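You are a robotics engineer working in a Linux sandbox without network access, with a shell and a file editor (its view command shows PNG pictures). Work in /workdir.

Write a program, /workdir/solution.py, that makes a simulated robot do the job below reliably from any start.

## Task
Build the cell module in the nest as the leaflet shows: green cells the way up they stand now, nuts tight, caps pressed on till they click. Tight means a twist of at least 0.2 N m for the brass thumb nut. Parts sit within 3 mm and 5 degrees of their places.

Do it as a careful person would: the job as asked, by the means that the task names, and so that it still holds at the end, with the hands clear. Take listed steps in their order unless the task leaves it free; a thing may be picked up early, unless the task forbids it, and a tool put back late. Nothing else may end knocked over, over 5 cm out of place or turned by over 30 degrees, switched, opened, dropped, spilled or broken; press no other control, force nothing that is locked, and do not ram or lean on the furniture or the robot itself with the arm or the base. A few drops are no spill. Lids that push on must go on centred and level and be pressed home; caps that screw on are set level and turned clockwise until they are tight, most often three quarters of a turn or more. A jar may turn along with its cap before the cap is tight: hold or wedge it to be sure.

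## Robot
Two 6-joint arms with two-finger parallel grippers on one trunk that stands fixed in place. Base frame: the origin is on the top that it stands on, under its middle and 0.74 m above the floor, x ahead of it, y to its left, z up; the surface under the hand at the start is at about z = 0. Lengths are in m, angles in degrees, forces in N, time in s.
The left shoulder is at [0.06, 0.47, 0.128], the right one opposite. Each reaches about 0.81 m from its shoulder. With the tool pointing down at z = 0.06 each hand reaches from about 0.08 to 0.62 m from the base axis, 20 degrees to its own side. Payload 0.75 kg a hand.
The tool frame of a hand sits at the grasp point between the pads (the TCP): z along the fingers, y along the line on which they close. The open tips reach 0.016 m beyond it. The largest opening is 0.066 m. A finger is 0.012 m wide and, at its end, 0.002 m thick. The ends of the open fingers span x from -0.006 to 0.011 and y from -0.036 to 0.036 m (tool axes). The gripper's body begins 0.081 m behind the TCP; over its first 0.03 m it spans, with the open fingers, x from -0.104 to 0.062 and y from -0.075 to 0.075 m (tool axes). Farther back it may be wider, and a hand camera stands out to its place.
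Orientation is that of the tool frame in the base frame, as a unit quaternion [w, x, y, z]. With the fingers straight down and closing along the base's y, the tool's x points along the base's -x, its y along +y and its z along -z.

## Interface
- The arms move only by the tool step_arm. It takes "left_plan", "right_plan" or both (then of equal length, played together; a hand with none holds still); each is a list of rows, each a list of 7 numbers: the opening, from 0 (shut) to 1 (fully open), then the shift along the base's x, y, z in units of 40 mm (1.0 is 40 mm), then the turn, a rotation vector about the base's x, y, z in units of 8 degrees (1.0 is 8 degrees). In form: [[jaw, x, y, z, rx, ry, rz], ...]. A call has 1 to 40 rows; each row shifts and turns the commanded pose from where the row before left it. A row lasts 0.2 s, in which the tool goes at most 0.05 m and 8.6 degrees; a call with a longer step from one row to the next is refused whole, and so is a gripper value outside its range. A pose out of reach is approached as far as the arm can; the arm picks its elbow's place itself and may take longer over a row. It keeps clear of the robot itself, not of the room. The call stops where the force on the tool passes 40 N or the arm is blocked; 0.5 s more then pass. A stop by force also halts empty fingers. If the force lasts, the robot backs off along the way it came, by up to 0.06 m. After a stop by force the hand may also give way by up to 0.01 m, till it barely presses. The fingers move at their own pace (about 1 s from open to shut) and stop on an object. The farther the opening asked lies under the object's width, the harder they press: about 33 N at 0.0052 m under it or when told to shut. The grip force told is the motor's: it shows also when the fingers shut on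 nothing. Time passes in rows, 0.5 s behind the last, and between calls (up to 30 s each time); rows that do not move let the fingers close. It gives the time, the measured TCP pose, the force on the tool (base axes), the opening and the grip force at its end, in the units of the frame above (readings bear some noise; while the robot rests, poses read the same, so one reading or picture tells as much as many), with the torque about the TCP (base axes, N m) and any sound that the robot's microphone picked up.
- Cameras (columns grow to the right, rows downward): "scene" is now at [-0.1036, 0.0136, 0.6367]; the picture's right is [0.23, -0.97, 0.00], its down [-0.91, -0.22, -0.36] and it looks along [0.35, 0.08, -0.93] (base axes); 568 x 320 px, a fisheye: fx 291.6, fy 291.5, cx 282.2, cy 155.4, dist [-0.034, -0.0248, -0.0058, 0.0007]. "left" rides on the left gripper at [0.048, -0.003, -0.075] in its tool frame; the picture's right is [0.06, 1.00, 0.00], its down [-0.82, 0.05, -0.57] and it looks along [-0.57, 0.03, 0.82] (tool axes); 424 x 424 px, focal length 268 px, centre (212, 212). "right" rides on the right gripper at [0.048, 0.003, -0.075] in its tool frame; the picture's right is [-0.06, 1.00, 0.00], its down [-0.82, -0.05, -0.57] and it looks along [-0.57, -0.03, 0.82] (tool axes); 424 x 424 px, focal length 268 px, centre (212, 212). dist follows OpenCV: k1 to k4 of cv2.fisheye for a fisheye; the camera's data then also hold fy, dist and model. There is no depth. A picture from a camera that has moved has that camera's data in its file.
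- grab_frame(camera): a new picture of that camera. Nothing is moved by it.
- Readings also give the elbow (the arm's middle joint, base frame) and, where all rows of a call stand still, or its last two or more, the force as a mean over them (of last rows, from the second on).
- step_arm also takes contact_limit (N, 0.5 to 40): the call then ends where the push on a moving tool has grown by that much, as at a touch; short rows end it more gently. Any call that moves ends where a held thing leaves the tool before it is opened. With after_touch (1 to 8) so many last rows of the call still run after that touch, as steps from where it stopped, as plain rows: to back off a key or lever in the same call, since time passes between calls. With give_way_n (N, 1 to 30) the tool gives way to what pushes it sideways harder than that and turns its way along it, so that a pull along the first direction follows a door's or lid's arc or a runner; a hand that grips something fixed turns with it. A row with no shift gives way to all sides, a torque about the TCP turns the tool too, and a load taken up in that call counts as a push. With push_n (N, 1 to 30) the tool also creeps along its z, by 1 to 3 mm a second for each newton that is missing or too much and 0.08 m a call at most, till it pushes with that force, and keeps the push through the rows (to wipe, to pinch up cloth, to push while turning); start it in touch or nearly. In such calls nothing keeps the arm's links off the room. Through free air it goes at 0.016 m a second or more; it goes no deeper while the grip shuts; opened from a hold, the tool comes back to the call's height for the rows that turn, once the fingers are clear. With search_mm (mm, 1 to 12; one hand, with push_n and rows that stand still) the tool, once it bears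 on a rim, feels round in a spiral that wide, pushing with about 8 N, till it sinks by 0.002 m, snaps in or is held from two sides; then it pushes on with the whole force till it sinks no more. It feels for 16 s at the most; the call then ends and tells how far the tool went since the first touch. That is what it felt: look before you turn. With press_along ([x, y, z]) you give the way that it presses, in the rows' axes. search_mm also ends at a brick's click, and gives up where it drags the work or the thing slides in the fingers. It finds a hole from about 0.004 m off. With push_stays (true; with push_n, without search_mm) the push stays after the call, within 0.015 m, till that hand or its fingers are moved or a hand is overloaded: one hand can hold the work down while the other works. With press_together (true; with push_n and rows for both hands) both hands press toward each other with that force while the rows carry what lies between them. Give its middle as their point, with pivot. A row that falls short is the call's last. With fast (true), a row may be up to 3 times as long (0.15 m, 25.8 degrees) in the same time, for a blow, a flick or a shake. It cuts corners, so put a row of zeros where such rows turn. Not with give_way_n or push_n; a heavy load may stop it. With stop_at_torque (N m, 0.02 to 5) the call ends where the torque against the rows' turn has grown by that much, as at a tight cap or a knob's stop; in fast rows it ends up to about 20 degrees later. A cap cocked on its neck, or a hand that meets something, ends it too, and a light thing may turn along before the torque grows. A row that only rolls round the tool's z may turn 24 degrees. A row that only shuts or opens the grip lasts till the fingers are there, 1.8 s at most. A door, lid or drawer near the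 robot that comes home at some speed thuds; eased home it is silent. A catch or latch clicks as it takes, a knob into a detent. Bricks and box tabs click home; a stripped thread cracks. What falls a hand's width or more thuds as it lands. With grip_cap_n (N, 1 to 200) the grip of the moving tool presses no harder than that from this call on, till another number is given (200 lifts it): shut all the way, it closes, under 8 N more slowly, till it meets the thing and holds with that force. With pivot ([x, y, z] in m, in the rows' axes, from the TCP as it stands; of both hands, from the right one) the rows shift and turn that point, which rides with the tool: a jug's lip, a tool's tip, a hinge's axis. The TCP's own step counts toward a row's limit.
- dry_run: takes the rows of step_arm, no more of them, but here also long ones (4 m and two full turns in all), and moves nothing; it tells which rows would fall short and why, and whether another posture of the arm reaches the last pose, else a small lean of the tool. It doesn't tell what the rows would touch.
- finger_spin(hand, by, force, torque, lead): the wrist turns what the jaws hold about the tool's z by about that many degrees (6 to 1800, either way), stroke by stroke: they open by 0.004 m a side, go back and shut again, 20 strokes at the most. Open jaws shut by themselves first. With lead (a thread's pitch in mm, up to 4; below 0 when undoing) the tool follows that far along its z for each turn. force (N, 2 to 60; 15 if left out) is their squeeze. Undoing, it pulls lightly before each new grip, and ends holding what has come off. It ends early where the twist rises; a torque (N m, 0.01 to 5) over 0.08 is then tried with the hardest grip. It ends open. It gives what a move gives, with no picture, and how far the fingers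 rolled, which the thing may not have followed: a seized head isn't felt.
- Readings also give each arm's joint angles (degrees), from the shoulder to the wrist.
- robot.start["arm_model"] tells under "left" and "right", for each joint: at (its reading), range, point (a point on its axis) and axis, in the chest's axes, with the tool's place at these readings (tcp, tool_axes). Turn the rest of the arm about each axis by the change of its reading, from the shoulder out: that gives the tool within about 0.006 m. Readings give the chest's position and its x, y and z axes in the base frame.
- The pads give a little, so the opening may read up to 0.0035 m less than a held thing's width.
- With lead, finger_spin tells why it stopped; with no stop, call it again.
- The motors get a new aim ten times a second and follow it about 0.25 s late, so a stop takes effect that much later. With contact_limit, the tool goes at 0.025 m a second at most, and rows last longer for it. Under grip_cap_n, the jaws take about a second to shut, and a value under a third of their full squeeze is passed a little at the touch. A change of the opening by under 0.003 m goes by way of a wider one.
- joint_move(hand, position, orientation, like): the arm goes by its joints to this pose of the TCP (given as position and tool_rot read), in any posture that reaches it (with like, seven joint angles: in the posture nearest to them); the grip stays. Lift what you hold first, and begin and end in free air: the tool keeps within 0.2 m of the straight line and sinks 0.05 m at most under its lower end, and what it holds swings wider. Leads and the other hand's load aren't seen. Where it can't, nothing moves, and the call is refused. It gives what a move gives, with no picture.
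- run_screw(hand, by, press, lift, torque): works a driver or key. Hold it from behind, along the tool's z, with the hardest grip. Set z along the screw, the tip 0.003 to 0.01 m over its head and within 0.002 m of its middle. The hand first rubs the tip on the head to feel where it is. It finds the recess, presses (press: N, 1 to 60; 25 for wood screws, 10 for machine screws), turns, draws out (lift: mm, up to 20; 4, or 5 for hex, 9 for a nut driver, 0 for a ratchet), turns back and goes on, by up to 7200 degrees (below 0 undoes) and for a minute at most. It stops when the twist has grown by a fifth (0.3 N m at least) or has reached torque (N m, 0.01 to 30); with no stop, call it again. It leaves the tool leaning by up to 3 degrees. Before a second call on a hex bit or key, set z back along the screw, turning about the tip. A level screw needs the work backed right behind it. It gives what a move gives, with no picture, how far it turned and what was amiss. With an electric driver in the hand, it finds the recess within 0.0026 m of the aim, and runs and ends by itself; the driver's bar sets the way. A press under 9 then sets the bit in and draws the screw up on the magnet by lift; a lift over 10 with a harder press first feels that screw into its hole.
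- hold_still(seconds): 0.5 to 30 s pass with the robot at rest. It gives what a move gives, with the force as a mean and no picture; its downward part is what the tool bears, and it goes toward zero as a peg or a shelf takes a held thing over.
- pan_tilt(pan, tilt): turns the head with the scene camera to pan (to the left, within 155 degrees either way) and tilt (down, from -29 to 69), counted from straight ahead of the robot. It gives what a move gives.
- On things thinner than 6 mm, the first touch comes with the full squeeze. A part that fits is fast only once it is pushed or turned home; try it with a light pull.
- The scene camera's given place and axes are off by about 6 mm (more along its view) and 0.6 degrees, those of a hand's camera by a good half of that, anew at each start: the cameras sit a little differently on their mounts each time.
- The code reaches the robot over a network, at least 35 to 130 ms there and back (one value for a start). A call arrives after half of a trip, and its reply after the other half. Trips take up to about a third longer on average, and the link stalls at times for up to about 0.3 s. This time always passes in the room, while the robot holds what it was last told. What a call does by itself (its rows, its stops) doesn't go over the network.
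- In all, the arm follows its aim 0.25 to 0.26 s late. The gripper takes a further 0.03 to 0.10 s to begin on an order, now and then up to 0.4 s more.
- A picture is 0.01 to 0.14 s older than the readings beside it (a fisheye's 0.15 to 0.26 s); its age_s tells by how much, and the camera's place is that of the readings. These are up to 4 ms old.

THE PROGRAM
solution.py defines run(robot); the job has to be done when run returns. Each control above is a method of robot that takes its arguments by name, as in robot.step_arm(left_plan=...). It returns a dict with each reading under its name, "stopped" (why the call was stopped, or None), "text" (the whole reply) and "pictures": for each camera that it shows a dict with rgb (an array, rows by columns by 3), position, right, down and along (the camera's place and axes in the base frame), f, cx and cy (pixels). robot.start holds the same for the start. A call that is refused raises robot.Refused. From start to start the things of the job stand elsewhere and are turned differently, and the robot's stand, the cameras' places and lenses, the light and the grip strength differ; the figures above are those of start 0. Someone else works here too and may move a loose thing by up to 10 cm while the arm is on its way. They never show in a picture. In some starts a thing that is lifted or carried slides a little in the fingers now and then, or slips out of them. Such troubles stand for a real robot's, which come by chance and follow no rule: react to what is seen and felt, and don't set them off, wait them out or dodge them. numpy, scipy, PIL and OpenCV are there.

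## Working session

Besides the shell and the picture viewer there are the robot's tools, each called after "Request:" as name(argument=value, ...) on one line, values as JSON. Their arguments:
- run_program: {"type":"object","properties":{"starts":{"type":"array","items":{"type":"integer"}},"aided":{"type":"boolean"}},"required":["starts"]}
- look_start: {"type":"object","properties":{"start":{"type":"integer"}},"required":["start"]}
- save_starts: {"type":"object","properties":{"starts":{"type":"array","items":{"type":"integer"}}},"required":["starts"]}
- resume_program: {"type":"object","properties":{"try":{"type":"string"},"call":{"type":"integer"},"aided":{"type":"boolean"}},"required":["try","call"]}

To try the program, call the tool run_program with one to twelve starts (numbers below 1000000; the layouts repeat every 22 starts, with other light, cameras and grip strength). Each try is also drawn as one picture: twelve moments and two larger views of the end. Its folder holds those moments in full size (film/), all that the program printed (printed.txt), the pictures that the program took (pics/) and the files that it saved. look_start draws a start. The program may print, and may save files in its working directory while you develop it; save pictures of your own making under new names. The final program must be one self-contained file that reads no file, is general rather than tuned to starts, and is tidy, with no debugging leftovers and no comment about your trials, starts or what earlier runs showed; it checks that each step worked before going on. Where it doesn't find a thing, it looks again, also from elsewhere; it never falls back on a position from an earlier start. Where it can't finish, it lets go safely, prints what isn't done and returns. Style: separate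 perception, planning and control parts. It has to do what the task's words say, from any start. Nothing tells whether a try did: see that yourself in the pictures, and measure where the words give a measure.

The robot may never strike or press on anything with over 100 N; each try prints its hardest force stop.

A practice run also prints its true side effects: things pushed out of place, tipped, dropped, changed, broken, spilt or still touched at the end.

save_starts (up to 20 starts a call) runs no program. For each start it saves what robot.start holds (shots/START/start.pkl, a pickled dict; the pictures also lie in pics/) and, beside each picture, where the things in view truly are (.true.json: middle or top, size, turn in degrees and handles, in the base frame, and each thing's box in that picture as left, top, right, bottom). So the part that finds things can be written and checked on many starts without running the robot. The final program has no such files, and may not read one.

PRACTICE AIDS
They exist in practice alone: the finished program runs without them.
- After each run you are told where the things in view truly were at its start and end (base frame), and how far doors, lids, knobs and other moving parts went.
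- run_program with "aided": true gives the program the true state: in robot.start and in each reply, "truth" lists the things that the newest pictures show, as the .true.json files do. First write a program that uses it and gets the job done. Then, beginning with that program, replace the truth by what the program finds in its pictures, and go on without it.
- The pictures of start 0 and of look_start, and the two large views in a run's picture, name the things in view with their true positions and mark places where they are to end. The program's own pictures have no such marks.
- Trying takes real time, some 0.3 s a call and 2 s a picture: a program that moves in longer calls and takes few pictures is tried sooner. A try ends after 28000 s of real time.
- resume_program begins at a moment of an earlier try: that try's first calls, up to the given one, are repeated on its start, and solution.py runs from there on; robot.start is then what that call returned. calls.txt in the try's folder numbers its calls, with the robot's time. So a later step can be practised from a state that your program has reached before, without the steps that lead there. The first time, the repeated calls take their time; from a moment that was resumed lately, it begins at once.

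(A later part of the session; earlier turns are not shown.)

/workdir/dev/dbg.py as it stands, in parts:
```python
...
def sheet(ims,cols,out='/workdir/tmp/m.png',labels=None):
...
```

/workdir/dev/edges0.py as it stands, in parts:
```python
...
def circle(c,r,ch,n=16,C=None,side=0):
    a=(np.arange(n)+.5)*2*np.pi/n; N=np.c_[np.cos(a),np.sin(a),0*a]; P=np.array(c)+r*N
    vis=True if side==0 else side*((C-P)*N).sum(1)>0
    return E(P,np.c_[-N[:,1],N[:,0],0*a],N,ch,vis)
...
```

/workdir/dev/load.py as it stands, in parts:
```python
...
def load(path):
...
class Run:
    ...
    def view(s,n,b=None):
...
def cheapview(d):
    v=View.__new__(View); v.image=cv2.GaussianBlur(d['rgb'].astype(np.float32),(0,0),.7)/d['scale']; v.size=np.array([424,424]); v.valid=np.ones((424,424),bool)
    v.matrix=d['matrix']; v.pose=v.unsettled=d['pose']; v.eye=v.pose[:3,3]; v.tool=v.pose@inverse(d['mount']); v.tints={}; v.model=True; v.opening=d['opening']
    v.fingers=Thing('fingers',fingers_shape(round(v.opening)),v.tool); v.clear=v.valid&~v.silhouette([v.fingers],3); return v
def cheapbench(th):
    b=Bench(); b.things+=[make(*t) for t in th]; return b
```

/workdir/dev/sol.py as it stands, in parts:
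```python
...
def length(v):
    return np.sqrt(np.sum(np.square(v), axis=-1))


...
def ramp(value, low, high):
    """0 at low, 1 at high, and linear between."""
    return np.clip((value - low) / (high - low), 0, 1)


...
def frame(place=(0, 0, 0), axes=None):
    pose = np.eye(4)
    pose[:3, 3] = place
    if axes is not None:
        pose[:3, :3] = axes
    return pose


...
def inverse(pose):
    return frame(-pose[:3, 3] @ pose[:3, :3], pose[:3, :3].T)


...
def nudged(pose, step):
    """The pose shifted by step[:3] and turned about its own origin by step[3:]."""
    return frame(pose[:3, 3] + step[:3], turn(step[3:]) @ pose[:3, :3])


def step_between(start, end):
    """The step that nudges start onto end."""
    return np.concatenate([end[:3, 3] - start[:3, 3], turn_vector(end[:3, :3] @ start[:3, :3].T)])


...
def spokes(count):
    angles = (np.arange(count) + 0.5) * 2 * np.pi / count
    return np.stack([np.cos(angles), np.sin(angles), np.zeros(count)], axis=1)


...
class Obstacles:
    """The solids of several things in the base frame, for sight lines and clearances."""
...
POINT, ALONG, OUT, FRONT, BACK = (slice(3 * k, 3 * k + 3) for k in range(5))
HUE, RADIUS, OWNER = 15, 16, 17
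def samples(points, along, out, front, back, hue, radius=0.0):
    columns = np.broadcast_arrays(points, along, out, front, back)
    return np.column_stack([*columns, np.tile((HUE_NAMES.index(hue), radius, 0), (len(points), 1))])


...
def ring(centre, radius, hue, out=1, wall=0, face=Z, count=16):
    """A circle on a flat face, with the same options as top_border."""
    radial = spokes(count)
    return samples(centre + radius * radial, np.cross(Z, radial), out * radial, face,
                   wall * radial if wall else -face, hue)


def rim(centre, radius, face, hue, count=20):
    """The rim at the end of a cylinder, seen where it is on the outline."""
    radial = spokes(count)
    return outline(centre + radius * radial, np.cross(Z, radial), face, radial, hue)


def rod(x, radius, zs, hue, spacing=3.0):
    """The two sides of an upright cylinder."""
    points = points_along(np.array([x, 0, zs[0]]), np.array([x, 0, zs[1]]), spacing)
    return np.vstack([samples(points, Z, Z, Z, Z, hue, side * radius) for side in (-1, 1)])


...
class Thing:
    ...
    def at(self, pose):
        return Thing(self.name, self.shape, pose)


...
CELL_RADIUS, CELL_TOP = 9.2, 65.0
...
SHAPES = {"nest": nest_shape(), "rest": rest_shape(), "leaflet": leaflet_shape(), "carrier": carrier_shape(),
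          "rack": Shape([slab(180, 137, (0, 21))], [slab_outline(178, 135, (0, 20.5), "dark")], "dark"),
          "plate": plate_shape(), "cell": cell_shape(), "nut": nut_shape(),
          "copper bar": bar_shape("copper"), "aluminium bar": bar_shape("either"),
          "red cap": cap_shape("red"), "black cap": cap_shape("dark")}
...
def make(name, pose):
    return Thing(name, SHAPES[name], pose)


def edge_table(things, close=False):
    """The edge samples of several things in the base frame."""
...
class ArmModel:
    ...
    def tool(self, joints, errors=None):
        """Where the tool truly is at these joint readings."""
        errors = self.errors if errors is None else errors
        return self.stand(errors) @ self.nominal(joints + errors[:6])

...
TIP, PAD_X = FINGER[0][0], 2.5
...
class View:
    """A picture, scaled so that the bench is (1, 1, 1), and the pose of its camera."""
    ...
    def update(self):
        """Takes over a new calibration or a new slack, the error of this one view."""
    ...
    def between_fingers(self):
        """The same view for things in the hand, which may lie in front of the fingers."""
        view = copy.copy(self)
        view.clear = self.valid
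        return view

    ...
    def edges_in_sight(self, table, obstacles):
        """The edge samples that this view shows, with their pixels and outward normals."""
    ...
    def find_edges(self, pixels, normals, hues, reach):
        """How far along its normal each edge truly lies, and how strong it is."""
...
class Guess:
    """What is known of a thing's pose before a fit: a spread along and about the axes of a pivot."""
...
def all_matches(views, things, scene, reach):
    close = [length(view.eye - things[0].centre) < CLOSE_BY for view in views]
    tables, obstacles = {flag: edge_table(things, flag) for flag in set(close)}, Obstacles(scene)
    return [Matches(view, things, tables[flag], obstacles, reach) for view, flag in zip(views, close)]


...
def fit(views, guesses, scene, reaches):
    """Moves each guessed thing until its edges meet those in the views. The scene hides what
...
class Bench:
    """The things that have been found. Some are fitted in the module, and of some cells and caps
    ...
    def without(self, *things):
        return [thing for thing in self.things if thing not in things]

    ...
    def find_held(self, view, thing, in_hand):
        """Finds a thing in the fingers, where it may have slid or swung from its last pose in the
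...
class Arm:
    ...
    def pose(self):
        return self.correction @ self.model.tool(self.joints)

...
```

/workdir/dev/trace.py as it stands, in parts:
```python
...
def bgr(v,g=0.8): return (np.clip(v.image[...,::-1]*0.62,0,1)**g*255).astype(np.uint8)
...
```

View /workdir/tmp/m.png

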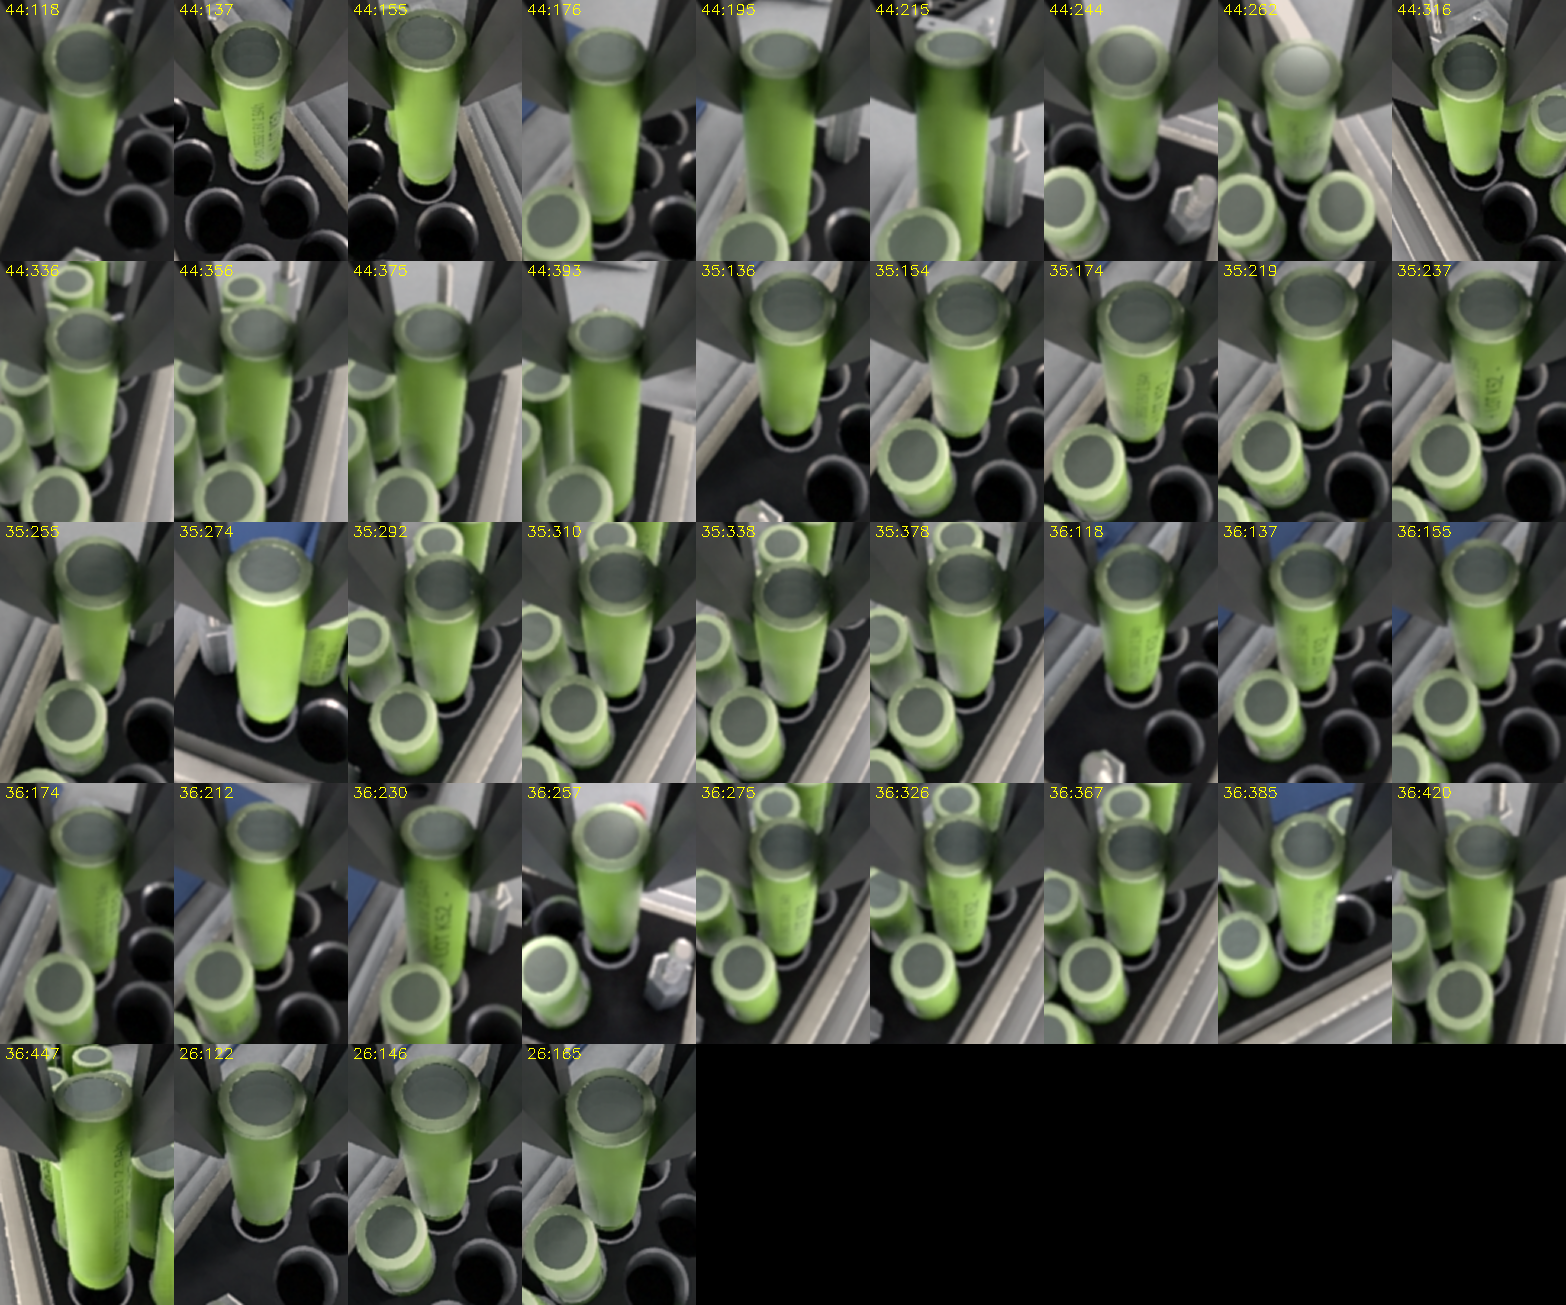

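```bash
cd /workdir/dev && cat > h3.py <<'E'
from load import *
import sol
S=pickle.load(open('../tmp/held.pkl','rb'))
def evalu(tag,name='cell',verbose=False):
    D=[];F=[];sh=[];bad=[]
    for s in S:
        if s['name']!=name: continue
        it=[i for i in s['items'] if i[0]=='sight'][:3]
        if len(it)<3: continue
        g=inverse(s['grip']); gs=[g]; row=[]
        for kind,n,d,th,nm,rest in it:
            v=cheapview(d); b=cheapbench(th); t=make(name,v.tool@g); b.things.append(t)
            g,share=b.find_held(v,t,g); gs.append(g); row.append(share)
        e=[step_between(a,b) for a,b in zip(gs,gs[1:])]; F.append(e[0]); D.append(e[1]); sh.append(row)
        if verbose or length(e[1][:2])>0.8 or abs(e[1][2])>1.2 or abs(e[0][2])>2: bad.append('%s:%d %s %s %s'%(s['run'][-2:],it[1][1],e[0][:3].round(1),e[1][:3].round(1),e[2][:3].round(1)))
    F,D=np.array(F),np.array(D)
    print(tag,'first mean',F.mean(0)[:5],'sd',F.std(0)[:5],'second rms',np.sqrt((D**2).mean(0))[:5],'mean',D.mean(0)[:3],'share',np.mean(sh,0),np.min(sh,0))
    for x in bad: print('    ',x)
if __name__=='__main__':
    evalu('base')
    c=SHAPES['cell']; R=CELL_RADIUS
    def near_rim(hue,r=R):
        radial=spokes(24); return samples(CELL_TOP*Z+r*radial,np.cross(Z,radial),radial,Z,-radial,hue)
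    base=[rim(0*Z,R,-Z,'green',32),rod(0,R,(3,CELL_TOP-3),'green')]
    lum=[rim(0*Z,R,-Z,'either',32),rod(0,R,(3,CELL_TOP-3),'either'),rim(CELL_TOP*Z,R,Z,'either',24)]
    for tag,tabs in dict(A=base+lum+[ring(CELL_TOP*Z,6.7,'either',out=-1,count=24)],B=base+lum+[ring(CELL_TOP*Z,6.7,'either',out=-1,count=24),ring(CELL_TOP*Z,6.7,'green',out=-1,count=24),near_rim('light')],
                         C=base+lum+[ring(CELL_TOP*Z,6.7,'light',out=-1,count=24),ring(CELL_TOP*Z,6.7,'green',out=-1,count=24),near_rim('either')]).items():
        c.details=np.vstack(tabs); evalu(tag)
E
python h3.py
```

```text
base first mean [ 0.44 -0.4  -0.3   0.08 -0.1 ] sd [0.93 0.41 1.5  0.31 0.68] second rms [1.26 0.22 0.8  0.2  1.29] mean [ 0.41 -0.03 -0.34] share [0.59 0.54 0.49] [0.44 0.45 0.33]
     44:155 [-1.4  0.8 -3.4] [0.1 0.1 0. ] [ 1.6  0.1 -0.2]
     44:336 [ 1.3 -0.1  2.5] [ 4.7  0.3 -1.2] [-0.1  0.2 -0.1]
     44:393 [ 1.1 -0.6  2.7] [-0.4 -0.7  0.1] [-9.7 -0.7  3.1]
     35:174 [ 2.2 -0.4  3.2] [-0.  -0.4 -0.3] [ 4.3  0.2 -0.7]
     35:219 [-0.3 -1.  -2.9] [ 0.1 -0.1  0. ] [-0.7  0.2 -0. ]
     35:338 [ 3.5 -0.7 -3.1] [-0.1  0.   0.3] [-3.  -0.3  0. ]
     36:155 [ 0.5 -1.3 -2.7] [ 0.1 -0.2 -0.2] [4.6 0.4 2.4]
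     36:174 [ 0.9 -0.8  0.2] [ 4.6 -0.3 -0.8] [ 4.4  0.1 -1.4]
     36:275 [ 0.4 -0.7 -0.4] [ 0.9 -0.  -3.3] [ 2.5  0.4 -3. ]
     36:326 [-0.5 -1.1 -2.8] [ 1.1  0.2 -3.3] [-0.1  0.2 -0. ]
     36:420 [ 0.3 -0.4  0.1] [ 4.1  0.4 -0.6] [ 3.7  0.3 -1. ]
     36:447 [-2.  -0.6 -2.7] [0.1 0.1 0.1] [ 1.6  0.1 -0.7]
     26:146 [-0.2 -0.7 -3.4] [-0.1 -0.1 -0. ] [5.  0.3 0.3]
A first mean [ 0.31 -0.25 -0.09 -0.04  0.3 ] sd [1.04 0.42 1.18 0.36 0.7 ] second rms [1.41 0.13 0.29 0.24 1.39] mean [0.64 0.03 0.11] share [0.65 0.64 0.67] [0.52 0.55 0.51]
     44:155 [-1.6  0.8 -3. ] [0.  0.1 0.3] [ 1.3  0.1 -0.3]
     44:262 [ 0.6  0.4 -0.2] [ 1.1 -0.1 -0.1] [ 3.3 -0.4  0.3]
     44:336 [1.4 0.2 2.5] [ 3.4  0.1 -0.8] [-0.3  0.1 -0.2]
     44:393 [ 1.  -0.6  2.4] [-0.3 -0.4  0.3] [ 1.   0.  -0.4]
     35:174 [ 3.4 -0.3 -3.3] [0.1 0.1 0.4] [4.8 0.5 3.3]
     35:255 [ 0.4 -0.2  0.7] [ 2.5 -0.1  0.5] [-0.6  0.3 -0. ]
     35:310 [-0.1 -0.3 -2.5] [0.3 0.2 0.5] [10.1  0.6 -0.7]
     35:378 [-0.7 -0.9 -0. ] [3.7 0.1 0.1] [-0.6  0.   0.2]
     36:174 [ 0.9 -0.9  0.1] [ 3.6 -0.1 -0.4] [ 3.5  0.2 -0.9]
     36:275 [ 0.5 -0.4 -0.4] [ 4.9  0.1 -0.1] [-0.4  0.5  0. ]
     36:420 [ 0.3 -0.1  0.3] [ 2.9  0.3 -0.4] [ 1.9  0.1 -0.4]
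     36:447 [-2.1 -0.6 -2.5] [ 0.1  0.  -0.1] [ 1.   0.2 -0.5]
     26:146 [-0.5 -0.5 -2.3] [-0.  -0.   0.2] [ 1.6 -0.1  0.5]
B first mean [ 0.28 -0.24  0.26 -0.09  0.25] sd [0.94 0.43 1.21 0.37 0.51] second rms [2.67 0.16 0.52 0.24 2.68] mean [1.92 0.03 0.15] share [0.57 0.58 0.58] [0.47 0.49 0.4 ]
     44:155 [-1.5  0.8 -3.2] [-0.   0.1  0.5] [ 1.3  0.1 -0.2]
     44:195 [ 0.5 -0.5  1. ] [ 2.6 -0.1 -0.8] [-1.   0.1  0.6]
     44:262 [ 0.6  0.4 -0.1] [ 5.  -0.3  0.4] [-0.2 -0.3  0.1]
     44:336 [1.4 0.2 2.5] [ 3.1  0.1 -0.7] [ 0.   0.1 -0.2]
     44:393 [ 1.  -0.6  2.7] [-0.3 -0.4 -0.1] [ 1.8  0.1 -0.7]
     35:136 [ 0.5 -0.4  0. ] [ 3.7 -0.   0.8] [-0.9  0.4  0.3]
     35:174 [ 2.2 -0.5  2.7] [ 4.5  0.3 -0.6] [ 1.4  0.4 -1. ]
     35:219 [-0.9 -1.  -0.4] [4.2 0.1 0.5] [-1.6  0.1  0.3]
     35:255 [ 0.4 -0.2  0.5] [ 2.7 -0.   0.5] [-0.8  0.3  0. ]
     35:292 [ 2.1 -0.5  1.1] [3.3 0.3 0.1] [-1.5 -0.  -0. ]
     35:310 [-0.5 -0.4 -0.3] [ 3.4  0.3 -0.1] [ 5.8  0.4 -1.4]
     35:338 [ 1.7 -0.5  3. ] [5.2 0.2 0.1] [-2.2  0.2  0.1]
     35:378 [-0.7 -0.9  0.2] [3.7 0.1 0.1] [-0.7  0.1  0.1]
     36:118 [ 1.  -0.   0.4] [3.4 0.  0.3] [-0.3  0.3  0.1]
     36:137 [ 0.2  0.1 -0.1] [ 4.  -0.   0.5] [-0.3  0.3  0.1]
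     36:174 [ 0.9 -0.9 -0. ] [ 3.4 -0.1 -0.3] [ 3.4  0.1 -0.8]
     36:230 [-0.1 -0.4  1.2] [ 3.  -0.1 -0.5] [-1.   0.1  0.3]
     36:257 [ 0.8 -0.   0.4] [ 3.2 -0.2  0.3] [-0.9 -0.  -0. ]
     36:275 [ 0.5 -0.4 -0.4] [ 4.9  0.1 -0.1] [ 0.9  0.6 -0.1]
     36:326 [-1.  -0.7 -0.4] [3.6 0.2 0.3] [1.4 0.4 0.3]
     36:367 [ 0.4  0.2 -0.2] [3.3 0.2 0.4] [0.9 0.2 0.3]
     36:420 [ 0.3 -0.1  0.4] [ 2.9  0.3 -0.4] [ 1.4  0.  -0.6]
     36:447 [-2.1 -0.6 -2.5] [ 0.1  0.  -0.1] [ 1.9  0.2 -0.6]
     26:146 [-0.5 -0.5 -2.4] [ 2.7 -0.2  2.3] [-0.8  0.  -0.3]
C first mean [ 0.73 -0.23  0.24 -0.12  0.8 ] sd [1.43 0.43 1.46 0.4  1.24] second rms [2.25 0.16 0.49 0.22 2.24] mean [1.45 0.03 0.17] share [0.57 0.58 0.59] [0.47 0.49 0.4 ]
     44:155 [-1.5  0.8 -3.1] [-0.   0.1  0.4] [ 1.5  0.1 -0.2]
     44:195 [ 0.5 -0.5  1.1] [ 2.7 -0.1 -0.9] [-0.9  0.1  0.6]
     44:262 [ 1.   0.3 -2.6] [0.6 0.  0.5] [ 1.6 -0.3  0. ]
     44:336 [1.4 0.2 2.7] [ 3.1  0.1 -0.7] [ 0.2  0.1 -0.2]
     44:393 [ 1.  -0.6  2.6] [-0.3 -0.4 -0.1] [-0.4  0.1  0. ]
     35:174 [ 2.1 -0.5  2.9] [ 4.5  0.3 -0.7] [ 1.5  0.4 -1.1]
     35:219 [-0.9 -1.  -0.4] [4.2 0.1 0.5] [-1.5  0.1  0.3]
     35:255 [ 0.4 -0.2  0.8] [ 2.7 -0.1  0.6] [-0.5  0.3  0.1]
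     35:274 [ 1.4 -0.8 -0.1] [ 4.  -0.2  2. ] [-1.2  0.  -0.2]
     35:292 [ 2.9 -0.7  2.7] [0.5 0.2 0. ] [ 0.3  0.1 -0.7]
     35:310 [-0.5 -0.4 -0.3] [3.4 0.3 0. ] [ 5.8  0.4 -1.5]
     35:338 [ 2.1 -0.6  3. ] [4.7 0.2 0.3] [-1.9  0.2  0.2]
     35:378 [-0.7 -0.9  0.2] [3.7 0.1 0.1] [0.3 0.  0.3]
     36:155 [-0.1 -1.1 -0.6] [ 3.7 -0.3  0.5] [0.9 0.2 0.3]
     36:174 [ 0.9 -0.9  0.1] [ 3.5 -0.1 -0.3] [ 3.6  0.2 -0.9]
     36:230 [-0.1 -0.3  1.4] [ 2.6 -0.1 -0.5] [-0.8  0.   0.3]
     36:257 [ 0.8 -0.   0.4] [ 3.2 -0.2  0.3] [-1.  -0.1 -0. ]
     36:326 [-1.  -0.7 -0.4] [3.5 0.1 0.3] [1.6 0.4 0.3]
     36:367 [ 1.   0.1 -3.1] [ 0.3  0.1 -0.1] [4.7 0.4 3.5]
     36:420 [ 0.4 -0.   0.1] [ 3.2  0.2 -0.2] [ 1.7  0.1 -0.4]
     36:447 [-2.1 -0.6 -2.5] [ 0.1  0.  -0.1] [ 1.8  0.  -0.7]
     26:146 [-0.5 -0.5 -2.4] [ 3.  -0.1  0.9] [-0.5 -0.1  0.4]
```

```bash
cd /workdir/dev && cat > h4.py <<'E'
from h3 import *
c=SHAPES['cell']; R=CELL_RADIUS
def near_rim(hue,r=R):
    radial=spokes(24); return samples(CELL_TOP*Z+r*radial,np.cross(Z,radial),radial,Z,-radial,hue)
OPT=dict(cap=0.03,pen=(0.012,0.002),spread=(1,.5,.8,.6,3,.8),reaches=(9,6,4,3,2,2))
_fe=View.find_edges
def fe(s,*a):
    r=_fe(s,*a); fe.last=r; return r
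View.find_edges=fe
def find_held(self, view, thing, in_hand):
    pads = view.tool @ frame((PAD_X, 0, TIP - 6))
    changes = list(itertools.product((0, -3, 3, 6, 10), (0, -5, 5, -11, 11, -18, 18)))
    trials = [thing.at(nudged(pads, np.append(-slide * Z, swing * pads[:3, 1])) @ inverse(pads) @ view.tool @ in_hand) for slide, swing in changes]
    near, scene = [view.between_fingers()], [view.fingers, *self.without(thing)]
    fit(near, [Guess(trial, OPT['spread'], pads) for trial in trials], scene, OPT['reaches'])
    m=all_matches(near,trials,scene,2)[0]; mi,st=fe.last
    met=np.sqrt(ramp(st,0.012,OPT['cap']))*ramp(np.abs(mi),1.3,.5)
    shares=np.bincount(m.owners,met,len(trials))/(np.bincount(m.owners,minlength=len(trials))+5)
    ch=np.array([step_between(pads,t.pose@inverse(in_hand)@inverse(view.tool)@pads) for t in trials])
    best = np.argmax(shares - length(ch[:,:3])*OPT['pen'][0]-np.minimum(length(ch[:,3:]),8)*OPT['pen'][1])
    thing.pose = trials[best].pose
    return inverse(view.tool) @ thing.pose, shares[best]
Bench.find_held=find_held
base=[rim(0*Z,R,-Z,'green',32),rod(0,R,(3,CELL_TOP-3),'green')]
lum=[rim(0*Z,R,-Z,'light',32),rim(CELL_TOP*Z,R,Z,'either',24)]
M=dict(D=base+lum+[ring(CELL_TOP*Z,6.7,'either',out=-1,count=24),ring(CELL_TOP*Z,6.7,'green',out=-1,count=24)],
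       E=base+lum+[ring(CELL_TOP*Z,6.7,'either',out=-1,count=24),ring(CELL_TOP*Z,6.7,'green',out=-1,count=24),rod(0,R,(3,CELL_TOP-3),'either'),rim(CELL_TOP*Z,R,Z,'green',24)])
if __name__=='__main__':
  for tag in M:
    c.details=np.vstack(M[tag])
    for o in (dict(cap=.2,pen=(.01,.006)),dict(cap=.2,pen=(.01,.006),reaches=(5,4,3,2,2),spread=(1,.5,1,.6,1.5,.8))):
        OPT.update(reaches=(9,6,4,3,2,2),spread=(1,.5,.8,.6,3,.8)); OPT.update(o); evalu(tag+str(o))
E
python h4.py
```

```text
D{'cap': 0.2, 'pen': (0.01, 0.006)} first mean [ 0.13 -0.43  0.38  0.06  0.11] sd [0.9  0.39 1.27 0.32 0.79] second rms [2.06 0.33 0.5  0.27 2.05] mean [ 0.69 -0.12  0.07] share [0.33 0.32 0.32] [0.25 0.25 0.18]
     44:155 [-2.2  0.7 -0.2] [ 0.6  0.1 -2.5] [ 2.2  0.3 -0.4]
     44:262 [ 0.  0. -0.] [ 5.7 -0.1  0. ] [-0.1 -0.3  0.1]
     44:336 [ 1.3 -0.1  2.6] [-0.3 -0.3  0. ] [ 0.6  0.1 -0.1]
     44:393 [ 1.  -0.6  2.8] [-0.4 -0.6  0.1] [ 1.   0.  -0.4]
     35:154 [ 0.4 -0.3  2.7] [ 0.1 -0.1 -0.1] [ 0.4 -0.  -0. ]
     35:174 [ 1.3 -1.   3. ] [ 0.4 -0.1 -0.4] [ 2.6  0.1 -0.2]
     35:219 [-1.  -0.8 -0.3] [-0.3 -0.7  0.2] [2.4 0.3 0.4]
     35:310 [-0.3 -0.6 -2.8] [0.4 0.1 0.1] [10.5  0.8 -1.1]
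     35:338 [ 1.9 -0.9  3.5] [ 5.   0.5 -0.3] [ 0.5  0.4 -0.1]
     35:378 [-0.9 -1.3 -0.4] [ 5.6  0.4 -0. ] [-0.1  0.4  0.3]
     36:155 [-0.3 -0.9 -0. ] [-0.6 -0.8  0.1] [1.  0.1 0.4]
     36:230 [-0.1 -0.6  0.7] [-0.7 -0.5  0.3] [ 0.  -0.1  0.1]
     36:257 [ 0.9 -0.1  0.4] [ 5.1 -0.2 -0. ] [-2.1  0.   0.2]
     36:367 [-0.3 -0.5  0. ] [ 5.9  0.4 -0.1] [-1.6  0.4  0.4]
     36:420 [ 0.2 -0.4  0.4] [ 4.   0.6 -0.6] [ 0.4 -0.  -0.2]
     36:447 [-2.1 -0.5 -2.6] [ 0.1 -0.1 -0. ] [ 1.8  0.3 -0.8]
     26:146 [-0.4 -0.6 -2.4] [-0.3 -0.4  0.6] [1.3 0.1 0.5]
D{'cap': 0.2, 'pen': (0.01, 0.006), 'reaches': (5, 4, 3, 2, 2), 'spread': (1, 0.5, 1, 0.6, 1.5, 0.8)} first mean [ 0.17 -0.35  0.39  0.05  0.29] sd [0.77 0.34 1.64 0.3  0.53] second rms [1.77 0.33 0.44 0.3  1.75] mean [ 0.55 -0.15  0.11] share [0.32 0.32 0.31] [0.25 0.23 0.19]
     44:155 [-1.5  0.8 -2.9] [-0.1 -0.   0.4] [ 1.4  0.3 -0.5]
     44:262 [ 0.4  0.  -0.2] [ 5.3 -0.1  0.2] [-0.2 -0.3  0.2]
     44:336 [ 1.3 -0.1  2.6] [-0.2 -0.3  0. ] [ 0.3  0.1 -0.1]
     44:393 [ 1.  -0.6  2.8] [-0.4 -0.6  0.2] [ 0.5 -0.  -0.2]
     35:154 [ 0.4 -0.2  2.7] [ 0.1 -0.2 -0.1] [ 0.3 -0.1 -0. ]
     35:174 [ 1.8 -0.2  3. ] [ 0.  -0.6 -0.4] [ 1.2 -0.3 -0.2]
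     35:274 [ 0.9 -0.5  2.6] [ 0.3 -0.3 -0.7] [ 1.7 -0.2 -0.6]
     35:310 [-0.5 -0.7 -0.6] [ 4.8  0.4 -0.4] [ 4.1  0.1 -1. ]
     35:338 [ 1.1 -0.4  5.8] [-0.1 -0.9 -0.2] [ 0.1 -0.1 -0.4]
     35:378 [-0.6 -1.  -0.3] [ 5.2  0.2 -0.1] [-0.9  0.2  0.3]
     36:275 [ 0.2 -0.5  0.1] [ 5.2  0.2 -0.5] [-0.2  0.3  0. ]
     36:326 [-0.4 -1.  -3.4] [ 0.3  0.  -0.8] [ 0.   0.2 -0.1]
     36:420 [ 0.2 -0.5  0.4] [ 4.3  0.6 -0.6] [-0.  -0.1 -0.1]
     36:447 [-2.1 -0.5 -2.6] [ 0.1 -0.1 -0. ] [ 1.2  0.3 -0.7]
     26:146 [-0.5 -0.5 -2.3] [-0.3 -0.4  0.6] [ 0.4 -0.   0.6]
E{'cap': 0.2, 'pen': (0.01, 0.006)} first mean [ 0.16 -0.25  0.37 -0.06  0.15] sd [0.9  0.43 1.22 0.37 0.62] second rms [1.18 0.14 0.29 0.24 1.24] mean [0.46 0.02 0.07] share [0.37 0.37 0.36] [0.29 0.3  0.23]
     44:155 [-1.6  0.8 -2.9] [0.  0.1 0.2] [ 1.4  0.1 -0.3]
     44:244 [0.3 0.4 2.3] [ 0.4 -0.  -0.3] [ 1.6 -0.1 -0.1]
     44:336 [1.4 0.2 2.6] [ 3.   0.1 -0.6] [ 0.2  0.1 -0.2]
     44:393 [ 1.  -0.6  2.4] [-0.2 -0.4  0.2] [ 1.   0.  -0.4]
     35:174 [ 1.8 -0.6  2.8] [-0.3 -0.2 -0.1] [ 2.2  0.1 -0.2]
     35:219 [-0.9 -1.  -0.5] [ 2.8 -0.1  0.7] [-0.4  0.3  0.1]
     35:338 [ 1.9 -0.5  3.3] [-0.2 -0.  -0. ] [2.6 0.3 0. ]
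     36:275 [ 0.1 -0.4 -0.4] [ 5.2  0.1 -0.1] [-0.5  0.5  0.1]
     36:420 [ 0.3 -0.1  0.5] [ 2.7  0.3 -0.4] [ 2.2  0.1 -0.5]
     36:447 [-2.1 -0.6 -2.5] [ 0.2  0.  -0.1] [ 1.3  0.3 -0.5]
     26:146 [-0.5 -0.5 -2.1] [-0.2 -0.   0.5] [ 1.2 -0.1  0.3]
E{'cap': 0.2, 'pen': (0.01, 0.006), 'reaches': (5, 4, 3, 2, 2), 'spread': (1, 0.5, 1, 0.6, 1.5, 0.8)} first mean [ 0.25 -0.25  0.25 -0.02  0.32] sd [0.87 0.41 1.27 0.35 0.44] second rms [1.07 0.14 0.35 0.24 1.14] mean [0.43 0.03 0.07] share [0.37 0.37 0.36] [0.29 0.3  0.25]
     44:155 [-1.5  0.8 -2.9] [-0.   0.1  0.3] [ 1.1  0.  -0.3]
     44:336 [1.4 0.2 2.4] [ 0.3  0.1 -0.1] [ 0.5 -0.1 -0.1]
     44:393 [ 1.  -0.6  2.5] [-0.2 -0.4  0.1] [ 0.7  0.  -0.2]
     35:174 [ 2.1 -0.4  2.6] [ 0.2 -0.  -0.3] [ 5.5  0.6 -1.2]
     35:219 [-0.8 -1.  -0.8] [ 2.7 -0.1  1. ] [-0.4  0.2  0.1]
     35:338 [ 1.9 -0.5  2.4] [ 0.5  0.  -0.5] [1.5 0.2 0.8]
     36:275 [ 0.5 -0.4 -0.5] [4.9 0.1 0. ] [ 0.   0.5 -0. ]
     36:326 [-0.5 -0.8 -3. ] [ 0.3  0.2 -0.1] [0.3 0.2 0.2]
     36:420 [ 0.3 -0.1  0.4] [ 3.4  0.3 -0.3] [ 1.1  0.  -0.4]
     36:447 [-2.1 -0.6 -2.5] [ 0.1  0.  -0.1] [ 0.9  0.2 -0.5]
```

```bash
cd /workdir/dev && cat > h5.py <<'E'
from h4 import *
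c.details=np.vstack(M['E']); OPT.update(cap=.2,pen=(.01,.006),reaches=(5,4,3,2,2),spread=(1,.5,1,.6,1.5,.8))
ims=[];lab=[]
def crop(v,t,scene):
    S=4; im=cv2.resize(bgr(v),None,fx=S,fy=S,interpolation=cv2.INTER_CUBIC); w=v.between_fingers()
    tb,px,n=w.edges_in_sight(edge_table([t],True),Obstacles(scene)); m,s=w.find_edges(px,n,tb[:,HUE].astype(int),2)
    for p,a,b in zip(px,m,s): cv2.circle(im,tuple(np.round((p+.5)*S-.5).astype(int).tolist()),1,(255,0,255) if abs(a)<1 and b>.02 else (0,0,255),-1)
    return im[::-1,::-1][4*205:4*355,4*170:4*255].copy()
for s in S:
    it=[i for i in s['items'] if i[0]=='sight'][:2]
    if len(it)<2 or (s['run'][-2:],it[1][1]) not in (('36',275),('35',219),('36',420),('36',326)): continue
    g=inverse(s['grip'])
    for k,(kind,n,d,th,nm,rest) in enumerate(it):
        v=cheapview(d); b=cheapbench(th); t=make('cell',v.tool@g); b.things.append(t); sc=[v.fingers,*b.without(t)]
        if k: ims.append(crop(v,t,sc)); lab.append('%d before'%n)
        g,share=b.find_held(v,t,g); ims.append(crop(v,t,sc)); lab.append('%d %.2f'%(n,share))
sheet(ims,6,labels=lab)
E
python h5.py
```

```text
(no output)
```

View /workdir/tmp/m.png

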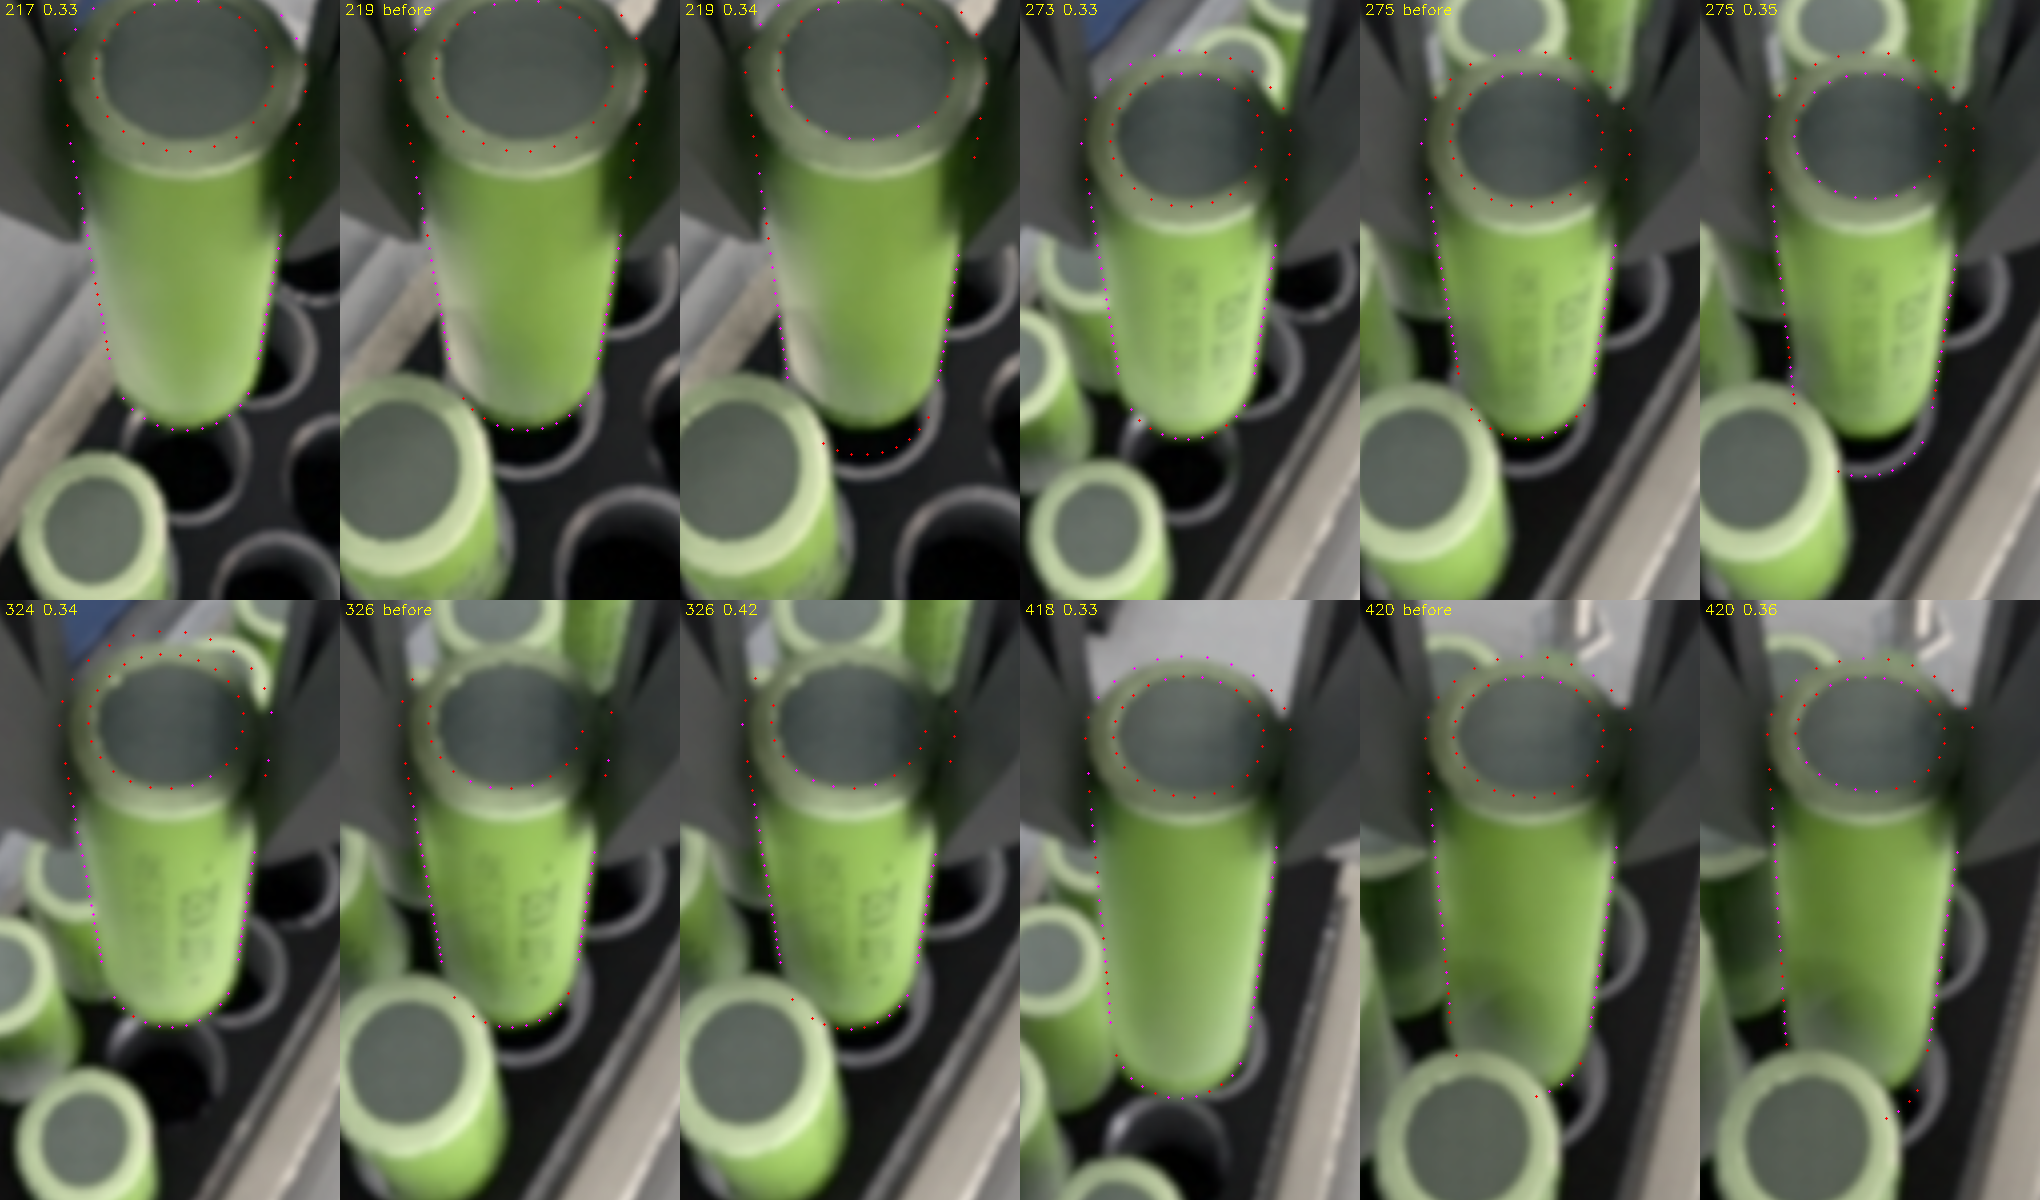

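```bash
cd /workdir/dev && cat > h6.py <<'E'
from load import *
S=pickle.load(open('../tmp/held.pkl','rb'))
c=SHAPES['cell']; R=CELL_RADIUS
V=[]
for s in S:
    it=[i for i in s['items'] if i[0]=='sight'][:1]
    if s['name']=='cell' and it:
        v=cheapview(it[0][2]); V.append((v,inverse(s['grip']),cheapbench(it[0][3])))
def near_rim(hue,r,z):
    radial=spokes(24); return samples(z*Z+r*radial,np.cross(Z,radial),radial,Z,-radial,hue)
def parts(rd=6.2,rr=8.9,zr=64.7):
    return dict(bot_g=rim(0*Z,R,-Z,'green',32),bot_l=rim(0*Z,R,-Z,'light',32),rod_g=rod(0,R,(3,CELL_TOP-3),'green'),rod_e=rod(0,R,(3,CELL_TOP-3),'either'),
      top_e=rim(zr*Z,rr,Z,'either',24),top_g=rim(zr*Z,rr,Z,'green',24),disc_e=ring(CELL_TOP*Z,rd,'either',out=-1,count=24),disc_g=ring(CELL_TOP*Z,rd,'green',out=-1,count=24),disc_l=ring(CELL_TOP*Z,rd,'light',out=-1,count=24))
for rd,rr in ((6.7,9.2),(6.4,9.0),(6.2,8.8),(6.0,8.6)):
    P=parts(rd,rr); c.details=np.vstack([P[k] for k in P if k!='disc_l']); res={k:[] for k in P}; res['near_l']=[]; res['near_g']=[]; E=[]
    for v,g,b in V:
        t=make('cell',v.tool@g); b.things.append(t); g2,sh=b.find_held(v,t,g); E.append([*step_between(g,g2)[:5],sh]); sc=Obstacles([v.fingers,*b.without(t)]); b.things.remove(t); w=v.between_fingers()
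        for k,tab in {**P,'near_l':near_rim('light',R,64.2),'near_g':near_rim('green',R,64.2)}.items():
            tb=tab.copy(); tb[:,:HUE]=(tb[:,:HUE].reshape(-1,3)@t.pose[:3,:3].T).reshape(-1,HUE); tb[:,POINT]+=t.pose[:3,3]
            if k=='near_g': tb[:,OUT]*=-1
            tb,px,n=w.edges_in_sight(tb,sc); m,s=w.find_edges(px,n,tb[:,HUE].astype(int),3); res[k]+=list(zip(m,s))
    print(rd,rr,np.mean(E,0),np.std(E,0))
    print('   ',' | '.join('%s %+.2f/%.2f s%.2f'%(k,np.median(a[a[:,1]>.02,0]),np.median(np.abs(a[a[:,1]>.02,0]-np.median(a[a[:,1]>.02,0]))),np.median(a[:,1])) for k,a in ((k,np.array(x)) for k,x in res.items())))
E
python h6.py
```

```text
6.7 9.2 [ 0.38 -0.25  0.34 -0.07  0.4   0.58] [1.09 0.43 1.07 0.38 0.9  0.07]
    bot_g +0.24/0.21 s0.09 | bot_l -0.56/0.28 s0.19 | rod_g +0.56/0.31 s0.05 | rod_e -0.05/0.28 s0.12 | top_e -0.31/0.52 s0.10 | top_g +0.09/0.38 s0.03 | disc_e +0.24/0.44 s0.09 | disc_g +1.27/0.43 s0.02 | disc_l +0.31/0.43 s0.09 | near_l -0.60/0.86 s0.10 | near_g +0.61/0.50 s0.02
6.4 9.0 [ 0.32 -0.22 -0.18 -0.13  0.22  0.65] [0.91 0.45 1.23 0.44 0.32 0.06]
    bot_g +0.28/0.20 s0.09 | bot_l -0.55/0.27 s0.20 | rod_g +0.54/0.30 s0.05 | rod_e -0.06/0.24 s0.11 | top_e -0.11/0.40 s0.10 | top_g +0.37/0.32 s0.03 | disc_e -0.13/0.32 s0.09 | disc_g +0.74/0.25 s0.02 | disc_l -0.15/0.30 s0.09 | near_l -0.52/0.58 s0.10 | near_g +1.06/0.33 s0.02
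6.2 8.8 [ 0.39 -0.26 -0.76 -0.06  0.    0.64] [0.91 0.46 1.41 0.45 0.42 0.05]
    bot_g +0.36/0.20 s0.09 | bot_l -0.47/0.25 s0.20 | rod_g +0.46/0.33 s0.05 | rod_e -0.12/0.26 s0.11 | top_e +0.04/0.32 s0.10 | top_g +0.48/0.34 s0.03 | disc_e -0.47/0.44 s0.09 | disc_g +0.48/0.35 s0.02 | disc_l -0.48/0.42 s0.09 | near_l -0.81/0.70 s0.11 | near_g +1.18/0.52 s0.02
6.0 8.6 [ 0.43 -0.3  -1.05  0.03  0.03  0.61] [0.95 0.44 1.46 0.41 0.6  0.05]
    bot_g +0.40/0.22 s0.09 | bot_l -0.45/0.22 s0.20 | rod_g +0.43/0.34 s0.05 | rod_e -0.17/0.29 s0.11 | top_e +0.03/0.27 s0.10 | top_g +0.40/0.29 s0.03 | disc_e -0.76/0.69 s0.09 | disc_g +0.23/0.55 s0.02 | disc_l -0.81/0.64 s0.09 | near_l -0.63/0.87 s0.10 | near_g +0.80/0.84 s0.02
```

```bash
cd /workdir/dev && cat > h7.py <<'E'
from h4 import *
def model(k):
    P=dict(bot_g=rim(0*Z,9.3,-Z,'green',32),bot_l=rim(0*Z,8.9,-Z,'light',32),rod_g=rod(0,9.4,(3,CELL_TOP-3),'green'),rod_e=rod(0,R,(3,CELL_TOP-3),'either'),
      top_e=rim(64.7*Z,8.9,Z,'either',32),disc_e=ring(CELL_TOP*Z,6.45,'either',out=-1,count=24),disc_l=ring(CELL_TOP*Z,6.45,'light',out=-1,count=24))
    return np.vstack([P[x] for x in k.split()])
for k in ('bot_g bot_l rod_g rod_e top_e disc_e','bot_l rod_e top_e disc_e'):
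    c.details=model(k)
    for o in (dict(cap=.03,pen=(.012,.004)),dict(cap=.2,pen=(.01,.006),reaches=(6,4,3,2,2),spread=(1,.5,1.5,.6,2,.8))):
        OPT.update(reaches=(9,6,4,3,2,2),spread=(1,.5,.8,.6,3,.8)); OPT.update(o); evalu(k+str(o))
E
python h7.py
```

```text
bot_g bot_l rod_g rod_e top_e disc_e{'cap': 0.03, 'pen': (0.012, 0.004)} first mean [ 0.36 -0.24 -0.17 -0.11  0.3 ] sd [0.9  0.48 1.34 0.46 0.32] second rms [0.21 0.11 0.44 0.13 0.22] mean [ 0.08  0.02 -0.21] share [0.75 0.74 0.71] [0.7  0.64 0.59]
     44:155 [-1.4  0.9 -3.5] [ 0.2  0.1 -0.6] [-0.6 -0.1 -0.3]
     44:393 [ 1.1 -0.6  2.5] [-0.4 -0.5 -0.1] [-0.9  0.1  0.2]
     35:174 [ 2.4 -0.4  1.4] [ 0.3  0.1 -1.8] [ 4.   0.5 -0.5]
     35:338 [ 2.1 -0.6  2.7] [ 0.   0.  -0.1] [ 0.8  0.2 -0.3]
     36:155 [ 0.2 -1.3 -2.4] [ 0.2 -0.   0. ] [0.3 0.2 0.6]
     36:447 [-1.9 -0.6 -2.9] [0.2 0.1 0.1] [ 0.3  0.2 -0.2]
     26:146 [-0.4 -0.6 -2.8] [-0.   0.   0.1] [ 0.   0.1 -0.1]
bot_g bot_l rod_g rod_e top_e disc_e{'cap': 0.2, 'pen': (0.01, 0.006), 'reaches': (6, 4, 3, 2, 2), 'spread': (1, 0.5, 1.5, 0.6, 2, 0.8)} first mean [ 0.36 -0.24 -0.16 -0.09  0.31] sd [0.91 0.48 1.3  0.47 0.29] second rms [0.21 0.12 0.49 0.14 0.16] mean [ 0.1   0.02 -0.25] share [0.52 0.52 0.49] [0.45 0.4  0.35]
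     44:155 [-1.4  0.9 -3.7] [ 0.1  0.1 -0.5] [-0.8 -0.1 -0.1]
     44:316 [ 0.1 -0.2 -0.6] [-0.3 -0.   1.5] [ 0.5  0.  -0.3]
     44:393 [ 1.1 -0.6  2.5] [-0.4 -0.5 -0.2] [-0.7  0.1  0.1]
     35:338 [ 2.1 -0.6  2.5] [ 0.   0.1 -0.1] [ 0.4  0.2 -0.3]
     36:447 [-1.9 -0.6 -2.9] [0.  0.1 0. ] [ 0.2  0.1 -0.2]
     26:146 [-0.4 -0.6 -2.8] [-0.   0.   0.2] [-0.2  0.1 -0.2]
bot_l rod_e top_e disc_e{'cap': 0.03, 'pen': (0.012, 0.004)} first mean [ 0.3  -0.2  -0.13 -0.13  0.26] sd [0.88 0.46 1.31 0.44 0.43] second rms [0.35 0.11 0.34 0.14 0.33] mean [ 0.06  0.02 -0.17] share [0.74 0.74 0.74] [0.65 0.62 0.6 ]
     44:155 [-1.3  0.8 -3.9] [ 0.   0.2 -0.4] [-0.9 -0.1 -0.1]
     44:393 [ 1.2 -0.6  2.1] [-0.4 -0.4  0.1] [-2.  -0.   0.7]
     35:174 [ 2.3 -0.4  1.8] [ 0.3  0.1 -1.2] [ 4.1  0.4 -1.1]
     35:274 [-0.2 -0.9  0.2] [ 1.8 -0.1 -0.3] [-0.6  0.1  0.1]
     35:338 [ 1.9 -0.5  2.9] [ 0.1  0.1 -0.1] [ 0.4  0.1 -0.4]
     36:155 [ 0.2 -1.1 -2.5] [-0.  -0.2  0.1] [0.5 0.2 0.6]
     36:447 [-1.8 -0.6 -3.1] [0.  0.  0.1] [ 0.1  0.1 -0.1]
     26:146 [-0.3 -0.6 -2.8] [-0.   0.   0.2] [-0.7  0.1 -0.1]
bot_l rod_e top_e disc_e{'cap': 0.2, 'pen': (0.01, 0.006), 'reaches': (6, 4, 3, 2, 2), 'spread': (1, 0.5, 1.5, 0.6, 2, 0.8)} first mean [ 0.34 -0.21 -0.11 -0.11  0.32] sd [0.88 0.46 1.31 0.45 0.28] second rms [0.21 0.12 0.4  0.17 0.2 ] mean [ 0.05  0.04 -0.25] share [0.56 0.58 0.54] [0.47 0.44 0.36]
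     44:155 [-1.1  0.7 -4.3] [-0.1  0.2 -0.1] [-1.4 -0.1  0.1]
     35:338 [ 2.  -0.6  2.7] [ 0.   0.1 -0.1] [ 0.3  0.1 -0.5]
     36:447 [-1.8 -0.6 -3.2] [-0.   0.   0.1] [ 0.1  0.1 -0.1]
     26:146 [-0.3 -0.6 -2.8] [-0.   0.   0.2] [-0.3  0.1 -0.2]
```

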